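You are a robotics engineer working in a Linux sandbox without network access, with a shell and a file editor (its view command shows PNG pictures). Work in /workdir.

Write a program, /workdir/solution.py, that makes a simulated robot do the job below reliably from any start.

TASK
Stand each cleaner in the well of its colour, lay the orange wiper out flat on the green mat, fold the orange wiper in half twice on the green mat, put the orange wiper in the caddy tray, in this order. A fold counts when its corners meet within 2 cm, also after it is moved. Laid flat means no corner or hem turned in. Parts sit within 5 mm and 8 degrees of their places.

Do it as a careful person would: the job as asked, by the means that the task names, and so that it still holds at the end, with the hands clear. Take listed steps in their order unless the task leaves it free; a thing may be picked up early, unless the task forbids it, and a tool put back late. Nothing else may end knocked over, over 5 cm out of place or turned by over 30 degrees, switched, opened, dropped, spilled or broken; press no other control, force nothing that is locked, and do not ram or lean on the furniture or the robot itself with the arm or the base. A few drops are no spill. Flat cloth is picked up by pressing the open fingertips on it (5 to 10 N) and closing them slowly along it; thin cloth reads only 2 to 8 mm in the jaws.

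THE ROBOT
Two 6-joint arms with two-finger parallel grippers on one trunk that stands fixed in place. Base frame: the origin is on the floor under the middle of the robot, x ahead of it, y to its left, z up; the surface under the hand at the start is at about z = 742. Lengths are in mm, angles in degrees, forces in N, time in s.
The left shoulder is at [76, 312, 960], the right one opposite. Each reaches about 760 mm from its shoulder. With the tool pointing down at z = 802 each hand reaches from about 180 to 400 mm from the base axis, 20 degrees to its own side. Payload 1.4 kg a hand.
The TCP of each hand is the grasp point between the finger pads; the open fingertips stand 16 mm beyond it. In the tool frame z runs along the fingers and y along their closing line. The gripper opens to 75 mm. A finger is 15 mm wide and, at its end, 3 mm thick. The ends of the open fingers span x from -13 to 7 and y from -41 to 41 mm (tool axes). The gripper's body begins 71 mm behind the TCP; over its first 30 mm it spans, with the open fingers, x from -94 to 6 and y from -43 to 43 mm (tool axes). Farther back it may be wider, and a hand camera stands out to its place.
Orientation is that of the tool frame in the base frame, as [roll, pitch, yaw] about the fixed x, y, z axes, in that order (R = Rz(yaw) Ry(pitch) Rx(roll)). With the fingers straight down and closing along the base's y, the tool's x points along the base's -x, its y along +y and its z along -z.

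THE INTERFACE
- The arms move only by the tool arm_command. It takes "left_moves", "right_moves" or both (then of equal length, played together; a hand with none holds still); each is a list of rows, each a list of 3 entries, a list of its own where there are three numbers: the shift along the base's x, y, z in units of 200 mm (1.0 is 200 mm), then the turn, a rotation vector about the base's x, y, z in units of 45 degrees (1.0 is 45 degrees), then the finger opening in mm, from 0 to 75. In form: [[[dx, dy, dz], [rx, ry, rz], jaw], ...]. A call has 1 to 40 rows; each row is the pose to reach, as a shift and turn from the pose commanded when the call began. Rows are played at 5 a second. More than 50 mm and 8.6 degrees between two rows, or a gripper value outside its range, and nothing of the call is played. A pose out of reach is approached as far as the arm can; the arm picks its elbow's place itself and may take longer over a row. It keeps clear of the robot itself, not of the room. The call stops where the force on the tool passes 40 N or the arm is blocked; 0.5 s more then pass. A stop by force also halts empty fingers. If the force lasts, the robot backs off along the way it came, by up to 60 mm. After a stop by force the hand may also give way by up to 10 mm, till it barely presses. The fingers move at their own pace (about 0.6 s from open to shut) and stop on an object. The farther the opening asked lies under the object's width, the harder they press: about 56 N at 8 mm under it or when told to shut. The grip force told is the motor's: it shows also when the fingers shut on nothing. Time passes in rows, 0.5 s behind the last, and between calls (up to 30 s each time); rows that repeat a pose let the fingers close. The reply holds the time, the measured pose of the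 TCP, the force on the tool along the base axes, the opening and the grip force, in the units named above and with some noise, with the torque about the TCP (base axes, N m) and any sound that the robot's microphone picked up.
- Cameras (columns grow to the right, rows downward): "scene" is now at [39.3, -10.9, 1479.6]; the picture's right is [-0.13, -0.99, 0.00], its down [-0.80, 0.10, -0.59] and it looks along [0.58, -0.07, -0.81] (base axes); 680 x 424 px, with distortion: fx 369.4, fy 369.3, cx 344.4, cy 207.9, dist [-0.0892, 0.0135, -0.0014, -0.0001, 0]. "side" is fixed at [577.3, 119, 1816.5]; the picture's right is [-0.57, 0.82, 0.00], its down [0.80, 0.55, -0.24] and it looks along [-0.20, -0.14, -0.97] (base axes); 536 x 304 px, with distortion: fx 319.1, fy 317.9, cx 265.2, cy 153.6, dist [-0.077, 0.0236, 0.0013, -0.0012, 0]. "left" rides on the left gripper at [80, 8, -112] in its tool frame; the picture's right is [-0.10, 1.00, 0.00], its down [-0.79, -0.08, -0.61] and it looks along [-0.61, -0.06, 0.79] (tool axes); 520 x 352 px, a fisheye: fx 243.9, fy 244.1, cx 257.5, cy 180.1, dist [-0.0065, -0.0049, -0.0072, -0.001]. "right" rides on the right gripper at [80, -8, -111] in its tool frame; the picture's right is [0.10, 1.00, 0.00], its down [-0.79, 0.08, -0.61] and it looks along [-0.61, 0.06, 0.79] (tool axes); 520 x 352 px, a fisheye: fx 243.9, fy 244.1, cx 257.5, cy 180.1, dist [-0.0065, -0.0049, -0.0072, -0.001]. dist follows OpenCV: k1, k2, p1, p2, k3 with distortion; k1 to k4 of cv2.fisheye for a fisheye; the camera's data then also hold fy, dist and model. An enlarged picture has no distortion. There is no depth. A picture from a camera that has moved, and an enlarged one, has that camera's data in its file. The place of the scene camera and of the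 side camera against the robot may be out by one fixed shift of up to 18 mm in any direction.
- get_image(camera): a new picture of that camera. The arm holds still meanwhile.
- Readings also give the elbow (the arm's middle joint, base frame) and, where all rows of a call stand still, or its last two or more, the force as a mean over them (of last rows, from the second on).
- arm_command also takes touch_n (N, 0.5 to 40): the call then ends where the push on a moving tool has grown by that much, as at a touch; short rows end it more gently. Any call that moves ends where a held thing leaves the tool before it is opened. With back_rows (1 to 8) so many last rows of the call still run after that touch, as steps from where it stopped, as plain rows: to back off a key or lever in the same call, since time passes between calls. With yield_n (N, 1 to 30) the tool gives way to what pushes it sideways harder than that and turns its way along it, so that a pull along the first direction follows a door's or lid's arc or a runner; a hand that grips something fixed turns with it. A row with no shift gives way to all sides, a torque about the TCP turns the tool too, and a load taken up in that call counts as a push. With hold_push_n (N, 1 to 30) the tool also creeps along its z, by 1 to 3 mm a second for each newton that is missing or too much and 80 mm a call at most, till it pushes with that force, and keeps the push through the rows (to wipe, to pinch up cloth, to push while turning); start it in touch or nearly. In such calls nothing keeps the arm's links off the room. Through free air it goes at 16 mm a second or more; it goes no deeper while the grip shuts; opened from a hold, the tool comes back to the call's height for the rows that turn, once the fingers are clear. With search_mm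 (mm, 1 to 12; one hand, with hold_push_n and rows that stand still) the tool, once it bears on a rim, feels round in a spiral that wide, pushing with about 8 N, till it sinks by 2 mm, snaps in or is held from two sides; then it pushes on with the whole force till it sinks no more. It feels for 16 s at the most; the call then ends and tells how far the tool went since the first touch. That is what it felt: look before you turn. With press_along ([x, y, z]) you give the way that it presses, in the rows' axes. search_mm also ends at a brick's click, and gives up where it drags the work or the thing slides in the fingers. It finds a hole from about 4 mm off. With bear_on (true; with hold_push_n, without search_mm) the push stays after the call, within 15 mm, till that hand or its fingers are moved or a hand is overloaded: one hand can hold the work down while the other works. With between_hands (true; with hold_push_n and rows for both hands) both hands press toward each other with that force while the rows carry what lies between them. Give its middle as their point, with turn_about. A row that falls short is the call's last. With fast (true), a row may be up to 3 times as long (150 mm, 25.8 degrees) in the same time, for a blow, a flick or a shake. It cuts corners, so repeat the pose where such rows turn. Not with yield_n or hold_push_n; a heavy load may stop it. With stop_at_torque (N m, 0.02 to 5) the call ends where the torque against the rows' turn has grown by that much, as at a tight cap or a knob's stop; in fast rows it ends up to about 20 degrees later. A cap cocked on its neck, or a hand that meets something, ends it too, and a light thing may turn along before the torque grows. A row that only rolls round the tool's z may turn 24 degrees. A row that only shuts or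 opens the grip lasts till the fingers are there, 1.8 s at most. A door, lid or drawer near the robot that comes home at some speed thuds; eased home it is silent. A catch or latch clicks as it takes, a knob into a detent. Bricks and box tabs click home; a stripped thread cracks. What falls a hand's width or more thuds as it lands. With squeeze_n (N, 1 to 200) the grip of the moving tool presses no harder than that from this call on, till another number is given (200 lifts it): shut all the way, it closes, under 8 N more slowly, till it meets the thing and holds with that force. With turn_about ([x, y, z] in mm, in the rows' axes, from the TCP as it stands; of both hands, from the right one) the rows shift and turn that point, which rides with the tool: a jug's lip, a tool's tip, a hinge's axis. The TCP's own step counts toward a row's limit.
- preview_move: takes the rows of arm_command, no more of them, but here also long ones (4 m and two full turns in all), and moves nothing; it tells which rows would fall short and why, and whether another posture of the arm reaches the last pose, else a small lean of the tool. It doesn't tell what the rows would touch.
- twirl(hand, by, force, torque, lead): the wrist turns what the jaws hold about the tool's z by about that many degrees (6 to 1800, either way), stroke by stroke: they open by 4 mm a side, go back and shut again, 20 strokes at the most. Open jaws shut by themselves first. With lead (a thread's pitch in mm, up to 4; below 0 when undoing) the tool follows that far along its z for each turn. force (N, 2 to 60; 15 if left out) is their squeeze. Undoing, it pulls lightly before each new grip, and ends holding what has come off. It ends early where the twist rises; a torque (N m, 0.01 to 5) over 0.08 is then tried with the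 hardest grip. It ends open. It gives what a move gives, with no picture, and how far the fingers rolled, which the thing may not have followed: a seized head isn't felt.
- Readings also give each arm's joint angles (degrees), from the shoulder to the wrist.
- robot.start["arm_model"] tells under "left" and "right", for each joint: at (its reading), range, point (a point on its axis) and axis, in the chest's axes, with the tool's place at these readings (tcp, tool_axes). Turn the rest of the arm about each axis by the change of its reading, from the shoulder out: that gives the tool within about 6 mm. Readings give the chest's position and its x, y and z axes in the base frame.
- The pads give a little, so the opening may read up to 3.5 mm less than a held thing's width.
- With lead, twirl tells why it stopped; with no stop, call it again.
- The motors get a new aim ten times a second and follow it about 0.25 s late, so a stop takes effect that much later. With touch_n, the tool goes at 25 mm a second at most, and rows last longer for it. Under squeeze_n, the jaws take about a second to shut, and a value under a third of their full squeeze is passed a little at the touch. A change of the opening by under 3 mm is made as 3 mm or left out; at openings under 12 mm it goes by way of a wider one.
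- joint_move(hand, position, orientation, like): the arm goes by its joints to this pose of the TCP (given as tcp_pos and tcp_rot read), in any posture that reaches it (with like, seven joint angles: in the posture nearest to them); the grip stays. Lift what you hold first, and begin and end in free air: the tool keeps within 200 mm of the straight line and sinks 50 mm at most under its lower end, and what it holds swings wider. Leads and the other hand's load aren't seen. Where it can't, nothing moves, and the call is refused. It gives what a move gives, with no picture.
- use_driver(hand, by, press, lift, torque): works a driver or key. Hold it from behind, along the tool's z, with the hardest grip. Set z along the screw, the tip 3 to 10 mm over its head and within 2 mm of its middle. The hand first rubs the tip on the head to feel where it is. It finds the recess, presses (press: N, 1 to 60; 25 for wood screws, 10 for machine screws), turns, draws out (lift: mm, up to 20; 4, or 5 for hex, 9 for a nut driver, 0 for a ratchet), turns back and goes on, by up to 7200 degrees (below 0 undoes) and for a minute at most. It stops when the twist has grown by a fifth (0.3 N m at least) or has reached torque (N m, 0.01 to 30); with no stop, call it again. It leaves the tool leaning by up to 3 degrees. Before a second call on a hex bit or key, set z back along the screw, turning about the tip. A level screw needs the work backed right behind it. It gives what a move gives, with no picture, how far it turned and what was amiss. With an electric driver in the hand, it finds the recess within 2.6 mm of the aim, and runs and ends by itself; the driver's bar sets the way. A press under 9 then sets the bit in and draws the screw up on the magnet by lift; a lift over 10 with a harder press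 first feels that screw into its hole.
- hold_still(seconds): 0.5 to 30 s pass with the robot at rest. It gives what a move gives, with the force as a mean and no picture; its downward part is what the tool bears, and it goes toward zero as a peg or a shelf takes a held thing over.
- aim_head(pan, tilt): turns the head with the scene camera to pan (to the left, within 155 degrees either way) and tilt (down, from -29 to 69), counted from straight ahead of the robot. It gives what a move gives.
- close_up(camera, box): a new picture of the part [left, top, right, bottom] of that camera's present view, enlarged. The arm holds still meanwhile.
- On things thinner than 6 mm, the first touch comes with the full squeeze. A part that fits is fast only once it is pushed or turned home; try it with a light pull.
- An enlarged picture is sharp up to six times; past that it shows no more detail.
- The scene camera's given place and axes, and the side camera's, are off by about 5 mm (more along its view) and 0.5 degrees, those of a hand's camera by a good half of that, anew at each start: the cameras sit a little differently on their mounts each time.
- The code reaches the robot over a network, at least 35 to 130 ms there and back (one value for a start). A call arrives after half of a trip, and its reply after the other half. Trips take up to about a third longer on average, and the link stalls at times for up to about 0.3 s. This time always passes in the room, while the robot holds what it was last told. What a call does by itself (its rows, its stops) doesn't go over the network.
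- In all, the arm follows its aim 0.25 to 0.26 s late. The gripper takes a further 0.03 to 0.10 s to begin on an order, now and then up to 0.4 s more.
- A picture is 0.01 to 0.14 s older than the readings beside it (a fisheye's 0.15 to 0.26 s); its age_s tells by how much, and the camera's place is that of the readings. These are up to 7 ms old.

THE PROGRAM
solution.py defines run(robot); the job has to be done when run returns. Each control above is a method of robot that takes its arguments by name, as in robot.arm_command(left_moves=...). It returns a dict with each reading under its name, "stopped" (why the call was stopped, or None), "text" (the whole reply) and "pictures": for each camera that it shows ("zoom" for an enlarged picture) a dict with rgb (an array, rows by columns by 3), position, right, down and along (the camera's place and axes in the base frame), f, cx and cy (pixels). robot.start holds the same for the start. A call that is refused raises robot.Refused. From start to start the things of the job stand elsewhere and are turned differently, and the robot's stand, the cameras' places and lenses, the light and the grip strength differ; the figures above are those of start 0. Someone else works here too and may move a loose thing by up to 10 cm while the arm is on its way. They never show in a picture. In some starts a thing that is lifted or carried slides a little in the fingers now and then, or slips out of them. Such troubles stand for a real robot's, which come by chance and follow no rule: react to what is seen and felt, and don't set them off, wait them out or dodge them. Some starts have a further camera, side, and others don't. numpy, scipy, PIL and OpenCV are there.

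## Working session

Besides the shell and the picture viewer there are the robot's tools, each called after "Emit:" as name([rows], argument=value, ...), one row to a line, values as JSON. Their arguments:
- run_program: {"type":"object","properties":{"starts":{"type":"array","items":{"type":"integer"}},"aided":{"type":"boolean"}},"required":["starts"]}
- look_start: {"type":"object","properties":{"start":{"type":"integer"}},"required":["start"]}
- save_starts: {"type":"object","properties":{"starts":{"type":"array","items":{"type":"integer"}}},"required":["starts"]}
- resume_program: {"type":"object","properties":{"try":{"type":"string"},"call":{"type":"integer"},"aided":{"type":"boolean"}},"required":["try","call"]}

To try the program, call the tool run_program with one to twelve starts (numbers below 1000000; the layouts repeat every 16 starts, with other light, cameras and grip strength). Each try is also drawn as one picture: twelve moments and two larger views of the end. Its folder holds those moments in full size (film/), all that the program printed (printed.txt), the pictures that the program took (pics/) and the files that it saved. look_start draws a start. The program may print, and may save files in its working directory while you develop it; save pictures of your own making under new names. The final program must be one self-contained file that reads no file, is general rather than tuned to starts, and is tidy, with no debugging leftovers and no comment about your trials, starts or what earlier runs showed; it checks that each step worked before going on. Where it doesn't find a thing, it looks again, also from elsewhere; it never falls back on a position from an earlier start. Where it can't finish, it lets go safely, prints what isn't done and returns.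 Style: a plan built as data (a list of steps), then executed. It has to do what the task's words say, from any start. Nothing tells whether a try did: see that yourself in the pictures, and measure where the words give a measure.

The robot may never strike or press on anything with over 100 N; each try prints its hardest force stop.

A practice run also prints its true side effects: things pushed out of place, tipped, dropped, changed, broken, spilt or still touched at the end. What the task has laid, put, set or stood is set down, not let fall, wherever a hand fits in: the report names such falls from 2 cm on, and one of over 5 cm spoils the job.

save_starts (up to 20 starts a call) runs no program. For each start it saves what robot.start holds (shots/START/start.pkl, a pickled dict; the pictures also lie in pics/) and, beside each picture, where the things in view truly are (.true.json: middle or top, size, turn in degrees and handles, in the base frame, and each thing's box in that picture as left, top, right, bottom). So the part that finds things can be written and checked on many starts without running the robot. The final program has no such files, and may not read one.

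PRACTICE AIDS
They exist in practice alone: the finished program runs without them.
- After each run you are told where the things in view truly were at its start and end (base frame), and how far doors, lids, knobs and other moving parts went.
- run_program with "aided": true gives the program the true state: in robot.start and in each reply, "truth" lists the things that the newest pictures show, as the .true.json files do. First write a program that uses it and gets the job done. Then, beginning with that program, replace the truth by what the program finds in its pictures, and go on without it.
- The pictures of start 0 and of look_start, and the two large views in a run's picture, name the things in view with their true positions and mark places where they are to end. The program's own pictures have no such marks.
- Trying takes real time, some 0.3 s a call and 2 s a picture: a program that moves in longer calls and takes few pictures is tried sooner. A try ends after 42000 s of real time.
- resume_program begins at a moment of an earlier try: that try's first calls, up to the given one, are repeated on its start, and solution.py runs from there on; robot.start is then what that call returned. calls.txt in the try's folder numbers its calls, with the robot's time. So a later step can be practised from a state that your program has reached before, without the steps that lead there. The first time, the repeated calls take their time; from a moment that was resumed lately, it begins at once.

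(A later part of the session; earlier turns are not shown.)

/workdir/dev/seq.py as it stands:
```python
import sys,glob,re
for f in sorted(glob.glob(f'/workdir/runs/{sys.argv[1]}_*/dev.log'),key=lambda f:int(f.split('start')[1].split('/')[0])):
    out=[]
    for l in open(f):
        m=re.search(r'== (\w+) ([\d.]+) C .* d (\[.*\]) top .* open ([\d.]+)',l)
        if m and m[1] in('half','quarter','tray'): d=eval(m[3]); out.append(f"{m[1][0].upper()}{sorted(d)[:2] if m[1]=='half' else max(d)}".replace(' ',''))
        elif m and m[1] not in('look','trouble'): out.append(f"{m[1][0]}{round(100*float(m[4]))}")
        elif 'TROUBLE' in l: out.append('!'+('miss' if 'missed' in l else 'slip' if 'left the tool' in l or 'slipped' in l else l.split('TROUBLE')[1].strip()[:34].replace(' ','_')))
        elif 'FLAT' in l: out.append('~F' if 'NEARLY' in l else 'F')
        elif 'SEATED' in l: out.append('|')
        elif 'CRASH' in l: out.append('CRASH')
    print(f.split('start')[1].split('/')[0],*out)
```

Emit:
run_program(starts=[184,185,186,187,188,189,190,191,192,193,194,195], aided=true)

```text
start 184: the program ran to its end; ended at 1192 s after 643 calls; force stops 0; side effects: none; picture: runs/100_start184/film.png
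truly, at the start (base frame, mm): contact cleaner can middle [688.0, 130.0, 802.0], turned 134.0 degrees; alcohol bottle middle [607.0, 211.0, 790.0], turned -26.0 degrees; swab tube middle [502.0, 162.0, 785.0], turned -116.0 degrees; grease pen middle [617.0, 310.0, 795.0], turned -88.0 degrees; orange wiper middle [334.0, -63.0, 764.0], its own corners [[382.0, 26.0, 750.0], [389.0, -71.0, 743.0], [308.0, -124.0, 743.0], [319.0, 15.0, 789.0]], 21% lying open; green mat top [360.0, -95.0, 742.0], turned 90.0 degrees; caddy tray top [294.0, 230.0, 744.0], turned 90.0 degrees; cleaning caddy middle [325.0, 230.0, 759.0], turned -90.0 degrees; black plug middle [422.0, 407.0, 746.0], turned -90.0 degrees; black lead middle [294.0, 431.0, 743.0]; black plug middle [422.0, 455.0, 746.0], turned -90.0 degrees; blue plug middle [422.0, 509.0, 746.0], turned -90.0 degrees; blue lead middle [294.0, 533.0, 743.0]; blue plug middle [422.0, 557.0, 746.0], turned -90.0 degrees
truly, at the end (base frame, mm): contact cleaner can middle [423.0, 299.0, 807.0], turned 84.0 degrees; alcohol bottle middle [424.0, 243.0, 795.0], turned -107.0 degrees; swab tube middle [424.0, 196.0, 790.0], turned -37.0 degrees; grease pen middle [424.0, 156.0, 800.0], turned -109.0 degrees; orange wiper middle [380.0, -109.0, 745.0], its own corners [[530.0, 27.0, 745.0], [526.0, -236.0, 751.0], [238.0, -257.0, 755.0], [239.0, 39.0, 743.0]], 94% lying open; green mat top [360.0, -95.0, 742.0], turned 90.0 degrees; caddy tray top [295.0, 229.0, 744.0], turned 90.0 degrees; blue lead middle [294.0, 533.0, 743.0]; blue work t-shirt middle [374.0, -616.0, 786.0], its own corners (two of the hem, then the upper outer ends) [[472.0, -659.0, 742.0], [440.0, -640.0, 741.0], [470.0, -576.0, 770.0], [470.0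, -591.0, 744.0]], the middle of its top edge [315.0, -595.0, 819.0], 12% lying open; black lead middle [294.0, 431.0, 743.0]; blue plug middle [422.0, 509.0, 746.0], turned -90.0 degrees; black plug middle [422.0, 455.0, 746.0], turned -90.0 degrees; blue plug middle [422.0, 557.0, 746.0], turned -90.0 degrees; brown lead middle [294.0, 635.0, 743.0]; black plug middle [422.0, 407.0, 746.0], turned -90.0 degrees; brown plug middle [422.0, 611.0, 746.0], turned -90.0 degrees
CRASH

start 185: the program ran to its end; ended at 692 s after 397 calls; force stops 0; side effects: none; picture: runs/100_start185/film.png
truly, at the start (base frame, mm): contact cleaner can middle [624.0, 85.0, 802.0], turned 12.0 degrees; alcohol bottle middle [555.0, 56.0, 790.0], turned 8.0 degrees; swab tube middle [574.0, 169.0, 785.0], turned -34.0 degrees; grease pen middle [667.0, 160.0, 795.0], turned -120.0 degrees; orange wiper middle [423.0, -177.0, 762.0], its own corners [[484.0, -103.0, 751.0], [480.0, -197.0, 743.0], [365.0, -209.0, 743.0], [421.0, -99.0, 752.0]], 22% lying open; green mat top [410.0, -195.0, 742.0], turned 90.0 degrees; caddy tray top [344.0, 130.0, 744.0], turned 90.0 degrees; blue lead middle [344.0, 433.0, 743.0]; brown lead middle [344.0, 535.0, 743.0]; black lead middle [344.0, 331.0, 743.0]; blue plug middle [472.0, 457.0, 746.0], turned -90.0 degrees; blue plug middle [472.0, 409.0, 746.0], turned -90.0 degrees; brown plug middle [472.0, 511.0, 746.0], turned -90.0 degrees; black plug middle [472.0, 355.0, 746.0], turned -90.0 degrees; brown plug middle [472.0, 559.0, 746.0], turned -90.0 degrees; black plug middle [472.0, 307.0, 746.0], turned -90.0 degrees
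truly, at the end (base frame, mm): contact cleaner can middle [473.0, 199.0, 807.0], turned -8.0 degrees; alcohol bottle middle [474.0, 143.0, 795.0], turned -102.0 degrees; swab tube middle [474.0, 97.0, 790.0], turned -95.0 degrees; grease pen middle [474.0, 56.0, 800.0], turned -122.0 degrees; orange wiper middle [341.0, 126.0, 749.0], its own corners [[396.0, 46.0, 752.0], [403.0, 52.0, 745.0], [408.0, 55.0, 759.0], [410.0, 61.0, 757.0]], 26% lying open; green mat top [410.0, -195.0, 742.0], turned 90.0 degrees; caddy tray top [344.0, 130.0, 744.0], turned 90.0 degrees; brown lead middle [344.0, 535.0, 743.0]; blue lead middle [344.0, 433.0, 743.0]; black lead middle [344.0, 331.0, 743.0]; brown plug middle [472.0, 511.0, 746.0], turned -90.0 degrees; blue plug middle [472.0, 457.0, 746.0], turned -90.0 degrees; brown plug middle [472.0, 559.0, 746.0], turned -90.0 degrees; blue plug middle [472.0, 409.0, 746.0], turned -90.0 degrees; black plug middle [472.0, 355.0, 746.0], turned -90.0 degrees; blue work t-shirt middle [424.0, -716.0, 786.0], its own corners (two of the hem, then the upper outer ends) [[522.0, -759.0, 742.0], [490.0, -740.0, 741.0], [520.0, -676.0, 770.0], [520.0, -691.0, 744.0]], the middle of its top edge [365.0, -695.0, 819.0], 12% lying open

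start 186: the program ran to its end; ended at 1165 s after 602 calls; force stops 0; side effects: none; picture: runs/100_start186/film.png
truly, at the start (base frame, mm): contact cleaner can middle [686.0, -32.0, 802.0], turned 31.0 degrees; alcohol bottle middle [716.0, 134.0, 790.0], turned -144.0 degrees; swab tube middle [542.0, 122.0, 785.0], turned -55.0 degrees; grease pen middle [527.0, 227.0, 795.0], turned -98.0 degrees; orange wiper middle [358.0, -252.0, 759.0], its own corners [[478.0, -240.0, 743.0], [410.0, -305.0, 743.0], [278.0, -251.0, 743.0], [297.0, -155.0, 743.0]], 29% lying open; green mat top [360.0, -195.0, 742.0], turned 90.0 degrees; caddy tray top [294.0, 130.0, 744.0], turned 90.0 degrees; blue lead middle [294.0, 433.0, 743.0]; brown lead middle [294.0, 535.0, 743.0]; black lead middle [294.0, 331.0, 743.0]; blue plug middle [422.0, 457.0, 746.0], turned -90.0 degrees; blue plug middle [422.0, 409.0, 746.0], turned -90.0 degrees; brown plug middle [422.0, 511.0, 746.0], turned -90.0 degrees; black plug middle [422.0, 355.0, 746.0], turned -90.0 degrees; brown plug middle [422.0, 559.0, 746.0], turned -90.0 degrees; black plug middle [422.0, 307.0, 746.0], turned -90.0 degrees
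truly, at the end (base frame, mm): contact cleaner can middle [424.0, 198.0, 807.0], turned -9.0 degrees; alcohol bottle middle [424.0, 143.0, 795.0], turned 147.0 degrees; swab tube middle [424.0, 96.0, 790.0], turned -125.0 degrees; grease pen middle [423.0, 56.0, 800.0], turned -118.0 degrees; orange wiper middle [450.0, -178.0, 749.0], its own corners [[483.0, -311.0, 766.0], [300.0, -113.0, 743.0], [487.0, -25.0, 747.0], [528.0, -289.0, 755.0]], 53% lying open; green mat top [360.0, -195.0, 742.0], turned 90.0 degrees; caddy tray top [294.0, 130.0, 744.0], turned 90.0 degrees; brown lead middle [294.0, 535.0, 743.0]; blue lead middle [294.0, 433.0, 743.0]; brown plug middle [422.0, 511.0, 746.0], turned -90.0 degrees; blue plug middle [422.0, 457.0, 746.0], turned -90.0 degrees; brown plug middle [422.0, 559.0, 746.0], turned -90.0 degrees; blue plug middle [422.0, 409.0, 746.0], turned -90.0 degrees; black lead middle [294.0, 331.0, 743.0]; black plug middle [422.0, 355.0, 746.0], turned -90.0 degrees; blue work t-shirt middle [374.0, -716.0, 786.0], its own corners (two of the hem, then the upper outer ends) [[473.0, -759.0, 742.0], [440.0, -740.0, 741.0], [471.0, -676.0, 770.0], [470.0, -691.0, 744.0]], the middle of its top edge [315.0, -695.0, 819.0], 12% lying open
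CRASH

start 187: the program ran to its end; ended at 695 s after 373 calls; force stops 0; side effects: none; picture: runs/100_start187/film.png
truly, at the start (base frame, mm): contact cleaner can middle [611.0, 264.0, 802.0], turned -97.0 degrees; alcohol bottle middle [505.0, 226.0, 790.0], turned -3.0 degrees; swab tube middle [613.0, 140.0, 785.0], turned 56.0 degrees; grease pen middle [596.0, 347.0, 795.0], turned -112.0 degrees; orange wiper middle [417.0, -51.0, 760.0], its own corners [[508.0, -3.0, 756.0], [471.0, -87.0, 743.0], [354.0, -55.0, 743.0], [382.0, 34.0, 744.0]], 23% lying open; green mat top [360.0, -45.0, 742.0], turned 90.0 degrees; caddy tray top [294.0, 280.0, 744.0], turned 90.0 degrees; black lead middle [294.0, 481.0, 743.0]; blue lead middle [294.0, 583.0, 743.0]; brown lead middle [294.0, 685.0, 743.0]; black plug middle [422.0, 505.0, 746.0], turned -90.0 degrees; black plug middle [422.0, 457.0, 746.0], turned -90.0 degrees; blue plug middle [422.0, 559.0, 746.0], turned -90.0 degrees; blue plug middle [422.0, 607.0, 746.0], turned -90.0 degrees; brown plug middle [422.0, 661.0, 746.0], turned -90.0 degrees; cleaning caddy middle [325.0, 280.0, 759.0], turned -90.0 degrees
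truly, at the end (base frame, mm): contact cleaner can middle [424.0, 347.0, 807.0], turned -177.0 degrees; alcohol bottle middle [424.0, 294.0, 795.0], turned -82.0 degrees; swab tube middle [423.0, 247.0, 790.0], turned -25.0 degrees; grease pen middle [424.0, 207.0, 800.0], turned -123.0 degrees; orange wiper middle [294.0, 298.0, 749.0], its own corners [[354.0, 220.0, 757.0], [350.0, 221.0, 745.0], [350.0, 218.0, 746.0], [351.0, 220.0, 748.0]], 25% lying open; green mat top [360.0, -45.0, 742.0], turned 90.0 degrees; caddy tray top [294.0, 280.0, 744.0], turned 90.0 degrees; blue work t-shirt middle [374.0, -566.0, 786.0], its own corners (two of the hem, then the upper outer ends) [[472.0, -609.0, 742.0], [440.0, -590.0, 741.0], [470.0, -526.0, 770.0], [470.0, -541.0, 744.0]], the middle of its top edge [315.0, -545.0, 819.0], 12% lying open; black lead middle [294.0, 481.0, 743.0]; blue lead middle [294.0, 583.0, 743.0]; black plug middle [422.0, 505.0, 746.0], turned -90.0 degrees; black plug middle [422.0, 457.0, 746.0], turned -90.0 degrees; blue plug middle [422.0, 559.0, 746.0], turned -90.0 degrees; blue plug middle [422.0, 607.0, 746.0], turned -90.0 degrees; brown lead middle [294.0, 685.0, 743.0]; cleaning caddy middle [325.0, 280.0, 759.0], turned -90.0 degrees

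start 188: the program ran to its end; ended at 823 s after 441 calls; force stops 0; side effects: none; picture: runs/100_start188/film.png
truly, at the start (base frame, mm): contact cleaner can middle [498.0, 245.0, 802.0], turned 94.0 degrees; alcohol bottle middle [670.0, 160.0, 790.0], turned -174.0 degrees; swab tube middle [612.0, 35.0, 785.0], turned -156.0 degrees; grease pen middle [599.0, 335.0, 795.0], turned -63.0 degrees; orange wiper middle [363.0, -74.0, 764.0], its own corners [[449.0, -59.0, 753.0], [394.0, -117.0, 743.0], [321.0, -111.0, 773.0], [349.0, 18.0, 743.0]], 22% lying open; green mat top [360.0, -45.0, 742.0], turned 90.0 degrees; caddy tray top [294.0, 280.0, 744.0], turned 90.0 degrees; cleaning caddy middle [325.0, 280.0, 759.0], turned -90.0 degrees; black plug middle [422.0, 457.0, 746.0], turned -90.0 degrees; black lead middle [294.0, 481.0, 743.0]; black plug middle [422.0, 505.0, 746.0], turned -90.0 degrees; blue plug middle [422.0, 559.0, 746.0], turned -90.0 degrees; blue lead middle [294.0, 583.0, 743.0]; blue plug middle [422.0, 607.0, 746.0], turned -90.0 degrees; brown plug middle [422.0, 661.0, 746.0], turned -90.0 degrees; brown lead middle [294.0, 685.0, 743.0]
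truly, at the end (base frame, mm): contact cleaner can middle [423.0, 348.0, 807.0], turned 14.0 degrees; alcohol bottle middle [423.0, 294.0, 795.0], turned 109.0 degrees; swab tube middle [423.0, 246.0, 790.0], turned 155.0 degrees; grease pen middle [423.0, 208.0, 800.0], turned -73.0 degrees; orange wiper middle [297.0, 295.0, 748.0], its own corners [[360.0, 222.0, 751.0], [359.0, 222.0, 749.0], [363.0, 223.0, 747.0], [365.0, 224.0, 745.0]], 25% lying open; green mat top [360.0, -45.0, 742.0], turned 90.0 degrees; caddy tray top [294.0, 280.0, 744.0], turned 90.0 degrees; blue work t-shirt middle [374.0, -566.0, 786.0], its own corners (two of the hem, then the upper outer ends) [[472.0, -609.0, 742.0], [440.0, -590.0, 741.0], [471.0, -526.0, 770.0], [470.0, -541.0, 744.0]], the middle of its top edge [315.0, -545.0, 819.0], 12% lying open; black lead middle [294.0, 481.0, 743.0]; blue lead middle [294.0, 583.0, 743.0]; black plug middle [422.0, 505.0, 746.0], turned -90.0 degrees; black plug middle [422.0, 457.0, 746.0], turned -90.0 degrees; blue plug middle [422.0, 559.0, 746.0], turned -90.0 degrees; blue plug middle [422.0, 607.0, 746.0], turned -90.0 degrees; brown lead middle [294.0, 685.0, 743.0]; brown plug middle [422.0, 661.0, 746.0], turned -90.0 degrees

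start 189: the program ran to its end; ended at 700 s after 372 calls; force stops 0; side effects: none; picture: runs/100_start189/film.png
truly, at the start (base frame, mm): contact cleaner can middle [674.0, 68.0, 802.0], turned -38.0 degrees; alcohol bottle middle [613.0, 152.0, 790.0], turned 20.0 degrees; swab tube middle [512.0, 53.0, 785.0], turned 20.0 degrees; grease pen middle [504.0, 214.0, 795.0], turned -81.0 degrees; orange wiper middle [313.0, -187.0, 757.0], its own corners [[402.0, -110.0, 745.0], [382.0, -196.0, 743.0], [289.0, -248.0, 743.0], [199.0, -129.0, 743.0]], 36% lying open; green mat top [360.0, -195.0, 742.0], turned 90.0 degrees; caddy tray top [294.0, 130.0, 744.0], turned 90.0 degrees; blue lead middle [294.0, 433.0, 743.0]; brown lead middle [294.0, 535.0, 743.0]; black lead middle [294.0, 331.0, 743.0]; blue plug middle [422.0, 457.0, 746.0], turned -90.0 degrees; blue plug middle [422.0, 409.0, 746.0], turned -90.0 degrees; brown plug middle [422.0, 511.0, 746.0], turned -90.0 degrees; black plug middle [422.0, 355.0, 746.0], turned -90.0 degrees; brown plug middle [422.0, 559.0, 746.0], turned -90.0 degrees; black plug middle [422.0, 307.0, 746.0], turned -90.0 degrees
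truly, at the end (base frame, mm): contact cleaner can middle [423.0, 197.0, 807.0], turned -98.0 degrees; alcohol bottle middle [424.0, 143.0, 795.0], turned -50.0 degrees; swab tube middle [424.0, 97.0, 790.0], turned -40.0 degrees; grease pen middle [424.0, 57.0, 800.0], turned -41.0 degrees; orange wiper middle [295.0, 123.0, 748.0], its own corners [[357.0, 46.0, 755.0], [353.0, 47.0, 745.0], [357.0, 46.0, 746.0], [357.0, 44.0, 748.0]], 25% lying open; green mat top [360.0, -195.0, 742.0], turned 90.0 degrees; caddy tray top [294.0, 130.0, 744.0], turned 90.0 degrees; brown lead middle [294.0, 535.0, 743.0]; blue lead middle [294.0, 433.0, 743.0]; brown plug middle [422.0, 511.0, 746.0], turned -90.0 degrees; blue plug middle [422.0, 457.0, 746.0], turned -90.0 degrees; brown plug middle [422.0, 559.0, 746.0], turned -90.0 degrees; blue plug middle [422.0, 409.0, 746.0], turned -90.0 degrees; black lead middle [294.0, 331.0, 743.0]; black plug middle [422.0, 355.0, 746.0], turned -90.0 degrees; blue work t-shirt middle [374.0, -716.0, 786.0], its own corners (two of the hem, then the upper outer ends) [[472.0, -759.0, 742.0], [440.0, -740.0, 741.0], [470.0, -676.0, 770.0], [470.0, -691.0, 744.0]], the middle of its top edge [315.0, -695.0, 819.0], 12% lying open

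start 190: the program ran to its end; ended at 1255 s after 678 calls; force stops 0; side effects: none; picture: runs/100_start190/film.png
truly, at the start (base frame, mm): contact cleaner can middle [682.0, 131.0, 802.0], turned 47.0 degrees; alcohol bottle middle [740.0, 215.0, 790.0], turned 22.0 degrees; swab tube middle [551.0, 196.0, 785.0], turned 41.0 degrees; grease pen middle [540.0, 322.0, 795.0], turned -89.0 degrees; orange wiper middle [376.0, -100.0, 767.0], its own corners [[460.0, -80.0, 743.0], [405.0, -141.0, 743.0], [326.0, -117.0, 778.0], [401.0, -23.0, 752.0]], 18% lying open; green mat top [410.0, -95.0, 742.0], turned 90.0 degrees; caddy tray top [344.0, 230.0, 744.0], turned 90.0 degrees; blue lead middle [344.0, 533.0, 743.0]; black lead middle [344.0, 431.0, 743.0]; brown lead middle [344.0, 635.0, 743.0]; blue plug middle [472.0, 509.0, 746.0], turned -90.0 degrees; black plug middle [472.0, 455.0, 746.0], turned -90.0 degrees; blue plug middle [472.0, 557.0, 746.0], turned -90.0 degrees; black plug middle [472.0, 407.0, 746.0], turned -90.0 degrees; brown plug middle [472.0, 611.0, 746.0], turned -90.0 degrees; brown plug middle [472.0, 659.0, 746.0], turned -90.0 degrees
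truly, at the end (base frame, mm): contact cleaner can middle [474.0, 297.0, 807.0], turned -13.0 degrees; alcohol bottle middle [473.0, 244.0, 795.0], turned -35.0 degrees; swab tube middle [473.0, 197.0, 790.0], turned -39.0 degrees; grease pen middle [473.0, 156.0, 800.0], turned -109.0 degrees; orange wiper middle [399.0, -114.0, 746.0], its own corners [[523.0, -266.0, 749.0], [268.0, -252.0, 743.0], [276.0, 37.0, 743.0], [521.0, 31.0, 743.0]], 89% lying open; green mat top [410.0, -95.0, 742.0], turned 90.0 degrees; caddy tray top [344.0, 230.0, 744.0], turned 90.0 degrees; black lead middle [344.0, 431.0, 743.0]; blue lead middle [344.0, 533.0, 743.0]; blue work t-shirt middle [424.0, -616.0, 786.0], its own corners (two of the hem, then the upper outer ends) [[522.0, -659.0, 742.0], [490.0, -640.0, 741.0], [521.0, -576.0, 770.0], [520.0, -590.0, 744.0]], the middle of its top edge [365.0, -595.0, 819.0], 12% lying open; brown lead middle [344.0, 635.0, 743.0]; black plug middle [472.0, 455.0, 746.0], turned -90.0 degrees; blue plug middle [472.0, 509.0, 746.0], turned -90.0 degrees; black plug middle [472.0, 407.0, 746.0], turned -90.0 degrees; blue plug middle [472.0, 557.0, 746.0], turned -90.0 degrees; brown plug middle [472.0, 611.0, 746.0], turned -90.0 degrees

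start 191: the program ran to its end; ended at 548 s after 334 calls; force stops 0; side effects: none; picture: runs/100_start191/film.png
truly, at the start (base frame, mm): contact cleaner can middle [671.0, -37.0, 802.0], turned -24.0 degrees; alcohol bottle middle [626.0, 198.0, 790.0], turned -37.0 degrees; swab tube middle [544.0, 136.0, 785.0], turned -111.0 degrees; grease pen middle [565.0, 223.0, 795.0], turned -104.0 degrees; orange wiper middle [406.0, -109.0, 761.0], its own corners [[489.0, -46.0, 745.0], [456.0, -137.0, 743.0], [335.0, -127.0, 743.0], [428.0, -26.0, 774.0]], 23% lying open; green mat top [410.0, -145.0, 742.0], turned 90.0 degrees; caddy tray top [344.0, 180.0, 744.0], turned 90.0 degrees; cleaning caddy middle [375.0, 180.0, 759.0], turned -90.0 degrees; black lead middle [344.0, 381.0, 743.0]; black plug middle [472.0, 357.0, 746.0], turned -90.0 degrees; black plug middle [472.0, 405.0, 746.0], turned -90.0 degrees; blue plug middle [472.0, 459.0, 746.0], turned -90.0 degrees; blue lead middle [344.0, 483.0, 743.0]; blue plug middle [472.0, 507.0, 746.0], turned -90.0 degrees
truly, at the end (base frame, mm): contact cleaner can middle [474.0, 247.0, 807.0], turned -60.0 degrees; alcohol bottle middle [474.0, 194.0, 795.0], turned -108.0 degrees; swab tube middle [474.0, 147.0, 790.0], turned 179.0 degrees; grease pen middle [472.0, 106.0, 800.0], turned -125.0 degrees; orange wiper middle [344.0, 191.0, 748.0], its own corners [[405.0, 112.0, 745.0], [404.0, 114.0, 750.0], [398.0, 107.0, 751.0], [397.0, 110.0, 753.0]], 26% lying open; green mat top [410.0, -145.0, 742.0], turned 90.0 degrees; caddy tray top [344.0, 180.0, 744.0], turned 90.0 degrees; blue lead middle [344.0, 483.0, 743.0]; brown lead middle [344.0, 585.0, 743.0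]; black lead middle [344.0, 381.0, 743.0]; blue plug middle [472.0, 507.0, 746.0], turned -90.0 degrees; blue plug middle [472.0, 459.0, 746.0], turned -90.0 degrees; blue work t-shirt middle [424.0, -666.0, 786.0], its own corners (two of the hem, then the upper outer ends) [[522.0, -709.0, 742.0], [490.0, -690.0, 741.0], [520.0, -626.0, 770.0], [520.0, -641.0, 744.0]], the middle of its top edge [365.0, -645.0, 819.0], 12% lying open; brown plug middle [472.0, 561.0, 746.0], turned -90.0 degrees; black plug middle [472.0, 405.0, 746.0], turned -90.0 degrees; brown plug middle [472.0, 609.0, 746.0], turned -90.0 degrees

start 192: the program ran to its end; ended at 1154 s after 606 calls; force stops 0; side effects: none; picture: runs/100_start192/film.png
truly, at the start (base frame, mm): contact cleaner can middle [615.0, 213.0, 802.0], turned 18.0 degrees; alcohol bottle middle [652.0, 84.0, 790.0], turned 108.0 degrees; swab tube middle [548.0, 140.0, 785.0], turned -62.0 degrees; grease pen middle [538.0, 192.0, 795.0], turned -80.0 degrees; orange wiper middle [439.0, -210.0, 762.0], its own corners [[526.0, -153.0, 743.0], [497.0, -240.0, 743.0], [386.0, -220.0, 743.0], [422.0, -128.0, 752.0]], 26% lying open; green mat top [410.0, -145.0, 742.0], turned 90.0 degrees; caddy tray top [344.0, 180.0, 744.0], turned 90.0 degrees; blue lead middle [344.0, 483.0, 743.0]; black lead middle [344.0, 381.0, 743.0]; brown lead middle [344.0, 585.0, 743.0]; blue plug middle [472.0, 459.0, 746.0], turned -90.0 degrees; blue plug middle [472.0, 507.0, 746.0], turned -90.0 degrees; black plug middle [472.0, 405.0, 746.0], turned -90.0 degrees; brown plug middle [472.0, 561.0, 746.0], turned -90.0 degrees; black plug middle [472.0, 357.0, 746.0], turned -90.0 degrees;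 brown plug middle [472.0, 609.0, 746.0], turned -90.0 degrees
truly, at the end (base frame, mm): contact cleaner can middle [473.0, 247.0, 807.0], turned -42.0 degrees; alcohol bottle middle [473.0, 193.0, 795.0], turned 70.0 degrees; swab tube middle [473.0, 146.0, 790.0], turned -134.0 degrees; grease pen middle [473.0, 107.0, 800.0], turned -57.0 degrees; orange wiper middle [428.0, -106.0, 749.0], its own corners [[534.0, -160.0, 755.0], [309.0, -236.0, 743.0], [288.0, 13.0, 743.0], [526.0, 4.0, 767.0]], 66% lying open; green mat top [410.0, -145.0, 742.0], turned 90.0 degrees; caddy tray top [344.0, 180.0, 744.0], turned 90.0 degrees; blue lead middle [344.0, 483.0, 743.0]; black lead middle [344.0, 381.0, 743.0]; brown lead middle [344.0, 585.0, 743.0]; blue plug middle [472.0, 507.0, 746.0], turned -90.0 degrees; blue plug middle [472.0, 459.0, 746.0], turned -90.0 degrees; blue work t-shirt middle [424.0, -666.0, 786.0], its own corners (two of the hem, then the upper outer ends) [[523.0, -709.0, 742.0], [490.0, -690.0, 741.0], [521.0, -626.0, 770.0], [520.0, -640.0, 744.0]], the middle of its top edge [365.0, -645.0, 819.0], 12% lying open; brown plug middle [472.0, 561.0, 746.0], turned -90.0 degrees; black plug middle [472.0, 405.0, 746.0], turned -90.0 degrees; brown plug middle [472.0, 609.0, 746.0], turned -90.0 degrees
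CRASH

start 193: the program ran to its end; ended at 634 s after 363 calls; force stops 0; side effects: none; picture: runs/100_start193/film.png
truly, at the start (base frame, mm): contact cleaner can middle [619.0, -45.0, 802.0], turned 47.0 degrees; alcohol bottle middle [634.0, 82.0, 790.0], turned 151.0 degrees; swab tube middle [627.0, -135.0, 785.0], turned 178.0 degrees; grease pen middle [486.0, 128.0, 795.0], turned -60.0 degrees; orange wiper middle [339.0, -208.0, 759.0], its own corners [[448.0, -200.0, 746.0], [380.0, -253.0, 743.0], [254.0, -195.0, 745.0], [343.0, -118.0, 757.0]], 27% lying open; green mat top [360.0, -245.0, 742.0], turned 90.0 degrees; caddy tray top [294.0, 80.0, 744.0], turned 90.0 degrees; blue lead middle [294.0, 383.0, 743.0]; brown lead middle [294.0, 485.0, 743.0]; blue plug middle [422.0, 407.0, 746.0], turned -90.0 degrees; brown plug middle [422.0, 461.0, 746.0], turned -90.0 degrees; blue plug middle [422.0, 359.0, 746.0], turned -90.0 degrees; black lead middle [294.0, 281.0, 743.0]; brown plug middle [422.0, 509.0, 746.0], turned -90.0 degrees; black plug middle [422.0, 305.0, 746.0], turned -90.0 degrees; black plug middle [422.0, 257.0, 746.0], turned -90.0 degrees
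truly, at the end (base frame, mm): contact cleaner can middle [428.0, 146.0, 807.0], turned 8.0 degrees; alcohol bottle middle [427.0, 92.0, 795.0], turned 161.0 degrees; swab tube middle [426.0, 45.0, 790.0], turned -112.0 degrees; grease pen middle [425.0, 5.0, 800.0], turned -160.0 degrees; orange wiper middle [293.0, 78.0, 748.0], its own corners [[351.0, -2.0, 749.0], [351.0, -3.0, 751.0], [351.0, 0.0, 754.0], [351.0, -1.0, 745.0]], 25% lying open; green mat top [360.0, -245.0, 742.0], turned 90.0 degrees; caddy tray top [297.0, 81.0, 744.0], turned 89.0 degrees; brown lead middle [294.0, 485.0, 743.0]; blue lead middle [294.0, 383.0, 743.0]; brown plug middle [422.0, 509.0, 746.0], turned -90.0 degrees; brown plug middle [422.0, 461.0, 746.0], turned -90.0 degrees; blue plug middle [422.0, 407.0, 746.0], turned -90.0 degrees; blue plug middle [422.0, 359.0, 746.0], turned -90.0 degrees; black lead middle [294.0, 281.0, 743.0]; black plug middle [422.0, 305.0, 746.0], turned -90.0 degrees; black plug middle [422.0, 257.0, 746.0], turned -90.0 degrees

start 194: the program ran to its end; ended at 304 s after 241 calls; force stops 0; side effects: none; picture: runs/100_start194/film.png
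truly, at the start (base frame, mm): contact cleaner can middle [621.0, 71.0, 802.0], turned 49.0 degrees; alcohol bottle middle [662.0, -186.0, 790.0], turned -121.0 degrees; swab tube middle [610.0, -21.0, 785.0], turned -82.0 degrees; grease pen middle [540.0, 108.0, 795.0], turned -113.0 degrees; orange wiper middle [430.0, -224.0, 759.0], its own corners [[546.0, -219.0, 745.0], [480.0, -278.0, 743.0], [341.0, -205.0, 744.0], [394.0, -110.0, 752.0]], 30% lying open; green mat top [410.0, -245.0, 742.0], turned 90.0 degrees; caddy tray top [344.0, 80.0, 744.0], turned 90.0 degrees; blue lead middle [344.0, 383.0, 743.0]; brown lead middle [344.0, 485.0, 743.0]; black lead middle [344.0, 281.0, 743.0]; blue plug middle [472.0, 407.0, 746.0], turned -90.0 degrees; brown plug middle [472.0, 461.0, 746.0], turned -90.0 degrees; blue plug middle [472.0, 359.0, 746.0], turned -90.0 degrees; brown plug middle [472.0, 509.0, 746.0], turned -90.0 degrees; black plug middle [472.0, 305.0, 746.0], turned -90.0 degrees; black plug middle [472.0, 257.0, 746.0], turned -90.0 degrees
truly, at the end (base frame, mm): contact cleaner can middle [621.0, 71.0, 802.0], turned 49.0 degrees; alcohol bottle middle [474.0, 95.0, 795.0], turned -91.0 degrees; swab tube middle [474.0, 47.0, 790.0], turned -33.0 degrees; grease pen middle [474.0, 8.0, 800.0], turned -44.0 degrees; orange wiper middle [430.0, -224.0, 759.0], its own corners [[546.0, -219.0, 745.0], [480.0, -278.0, 743.0], [341.0, -205.0, 744.0], [394.0, -110.0, 752.0]], 30% lying open; green mat top [410.0, -245.0, 742.0], turned 90.0 degrees; caddy tray top [344.0, 80.0, 744.0], turned 90.0 degrees; brown lead middle [344.0, 485.0, 743.0]; blue lead middle [344.0, 383.0, 743.0]; brown plug middle [472.0, 509.0, 746.0], turned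 -90.0 degrees; brown plug middle [472.0, 461.0, 746.0], turned -90.0 degrees; blue plug middle [472.0, 407.0, 746.0], turned -90.0 degrees; blue plug middle [472.0, 359.0, 746.0], turned -90.0 degrees; black lead middle [344.0, 281.0, 743.0]; black plug middle [472.0, 305.0, 746.0], turned -90.0 degrees; blue work t-shirt middle [424.0, -766.0, 786.0], its own corners (two of the hem, then the upper outer ends) [[522.0, -809.0, 742.0], [490.0, -790.0, 741.0], [520.0, -726.0, 770.0], [520.0, -741.0, 744.0]], the middle of its top edge [365.0, -745.0, 819.0], 12% lying open

start 195: the program ran to its end; ended at 1139 s after 559 calls; force stops 0; side effects: none; picture: runs/100_start195/film.png
truly, at the start (base frame, mm): contact cleaner can middle [503.0, 42.0, 802.0], turned 78.0 degrees; alcohol bottle middle [603.0, 73.0, 790.0], turned 135.0 degrees; swab tube middle [517.0, 160.0, 785.0], turned -176.0 degrees; grease pen middle [502.0, 112.0, 795.0], turned -76.0 degrees; orange wiper middle [415.0, -214.0, 759.0], its own corners [[509.0, -150.0, 743.0], [478.0, -241.0, 743.0], [357.0, -245.0, 743.0], [383.0, -133.0, 766.0]], 29% lying open; green mat top [360.0, -195.0, 742.0], turned 90.0 degrees; caddy tray top [294.0, 130.0, 744.0], turned 90.0 degrees; blue lead middle [294.0, 433.0, 743.0]; brown lead middle [294.0, 535.0, 743.0]; black lead middle [294.0, 331.0, 743.0]; blue plug middle [422.0, 457.0, 746.0], turned -90.0 degrees; blue plug middle [422.0, 409.0, 746.0], turned -90.0 degrees; brown plug middle [422.0, 511.0, 746.0], turned -90.0 degrees; black plug middle [422.0, 355.0, 746.0], turned -90.0 degrees; brown plug middle [422.0, 559.0, 746.0], turned -90.0 degrees; black plug middle [422.0, 307.0, 746.0], turned -90.0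 degrees
truly, at the end (base frame, mm): contact cleaner can middle [423.0, 198.0, 807.0], turned 23.0 degrees; alcohol bottle middle [424.0, 143.0, 795.0], turned 75.0 degrees; swab tube middle [424.0, 98.0, 790.0], turned -95.0 degrees; grease pen middle [423.0, 57.0, 800.0], turned -166.0 degrees; orange wiper middle [385.0, -175.0, 744.0], its own corners [[267.0, -341.0, 752.0], [545.0, -290.0, 747.0], [494.0, -19.0, 755.0], [224.0, -48.0, 743.0]], 96% lying open; green mat top [360.0, -195.0, 742.0], turned 90.0 degrees; caddy tray top [294.0, 130.0, 744.0], turned 90.0 degrees; blue lead middle [294.0, 433.0, 743.0]; brown lead middle [294.0, 535.0, 743.0]; blue plug middle [422.0, 457.0, 746.0], turned -90.0 degrees; brown plug middle [422.0, 511.0, 746.0], turned -90.0 degrees; blue plug middle [422.0, 409.0, 746.0], turned -90.0 degrees; brown plug middle [422.0, 559.0, 746.0], turned -90.0 degrees; black lead middle [294.0, 331.0, 743.0]; black plug middle [422.0, 355.0, 746.0], turned -90.0 degrees; blue work t-shirt middle [374.0, -716.0, 786.0], its own corners (two of the hem, then the upper outer ends) [[473.0, -759.0, 742.0], [440.0, -740.0, 741.0], [471.0, -676.0, 770.0], [470.0, -691.0, 744.0]], the middle of its top edge [315.0, -695.0, 819.0], 12% lying open
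CRASH
```

```bash
cd /workdir && cd dev && python seq.py 100 | sed -E 's/( ![a-z_:]+)\1+/\1*/g'
```

```text
184 | d35 l61 l88 s88 l83 l98 F H[2,3] s28 Q17 d26 !miss d20 d56 l82 l97 F !miss l97 l98 s99 l85 l96 s95 l94 CRASH
185 | d29 l45 l78 l97 F !miss l94 l98 F H[6,8] s28 Q23 T21
186 | d49 l63 l89 s89 l90 !miss l98 s98 l98 F !miss l95 s95 l91 !miss l97 F !miss l96 l99 s98 F H[12,18] l53 CRASH
187 | d39 !a_move_ended_early:_the_left_hand_ l44 l81 l96 l98 s99 F H[3,8] s27 Q17 T12
188 | d28 d33 l57 l42 l46 l43 l78 l96 s96 l98 s98 F H[4,6] s28 Q8 T8
189 | d46 l62 l88 l99 s99 l90 l98 s98 F H[9,15] s28 Q17 T10
190 !the_alcohol_bottle_does_not_go_int | d30 l57 l65 l70 l54 l79 l96 s97 l98 s98 F H[8,17] l85 l97 s97 l98 s98 F !miss l98 l97 F !miss !time_limit
191 | d27 d33 l85 l98 s97 F H[3,17] s29 Q9 T11
192 | d29 l33 l42 l75 l69 l85 l98 s98 l94 l98 s98 F H[6,6] l84 l98 F H[28,35] l47 l49 l66 CRASH
193 | d25 d44 l63 l98 l98 s98 l99 F H[4,6] s29 Q10 T9
194 !the_swab_tube_has_been_moved*
195 | d30 l67 l84 l86 l83 l83 l78 !slip l33 d43 l58 l96 s96 F !miss l96 l93 s94 l96 CRASH
```

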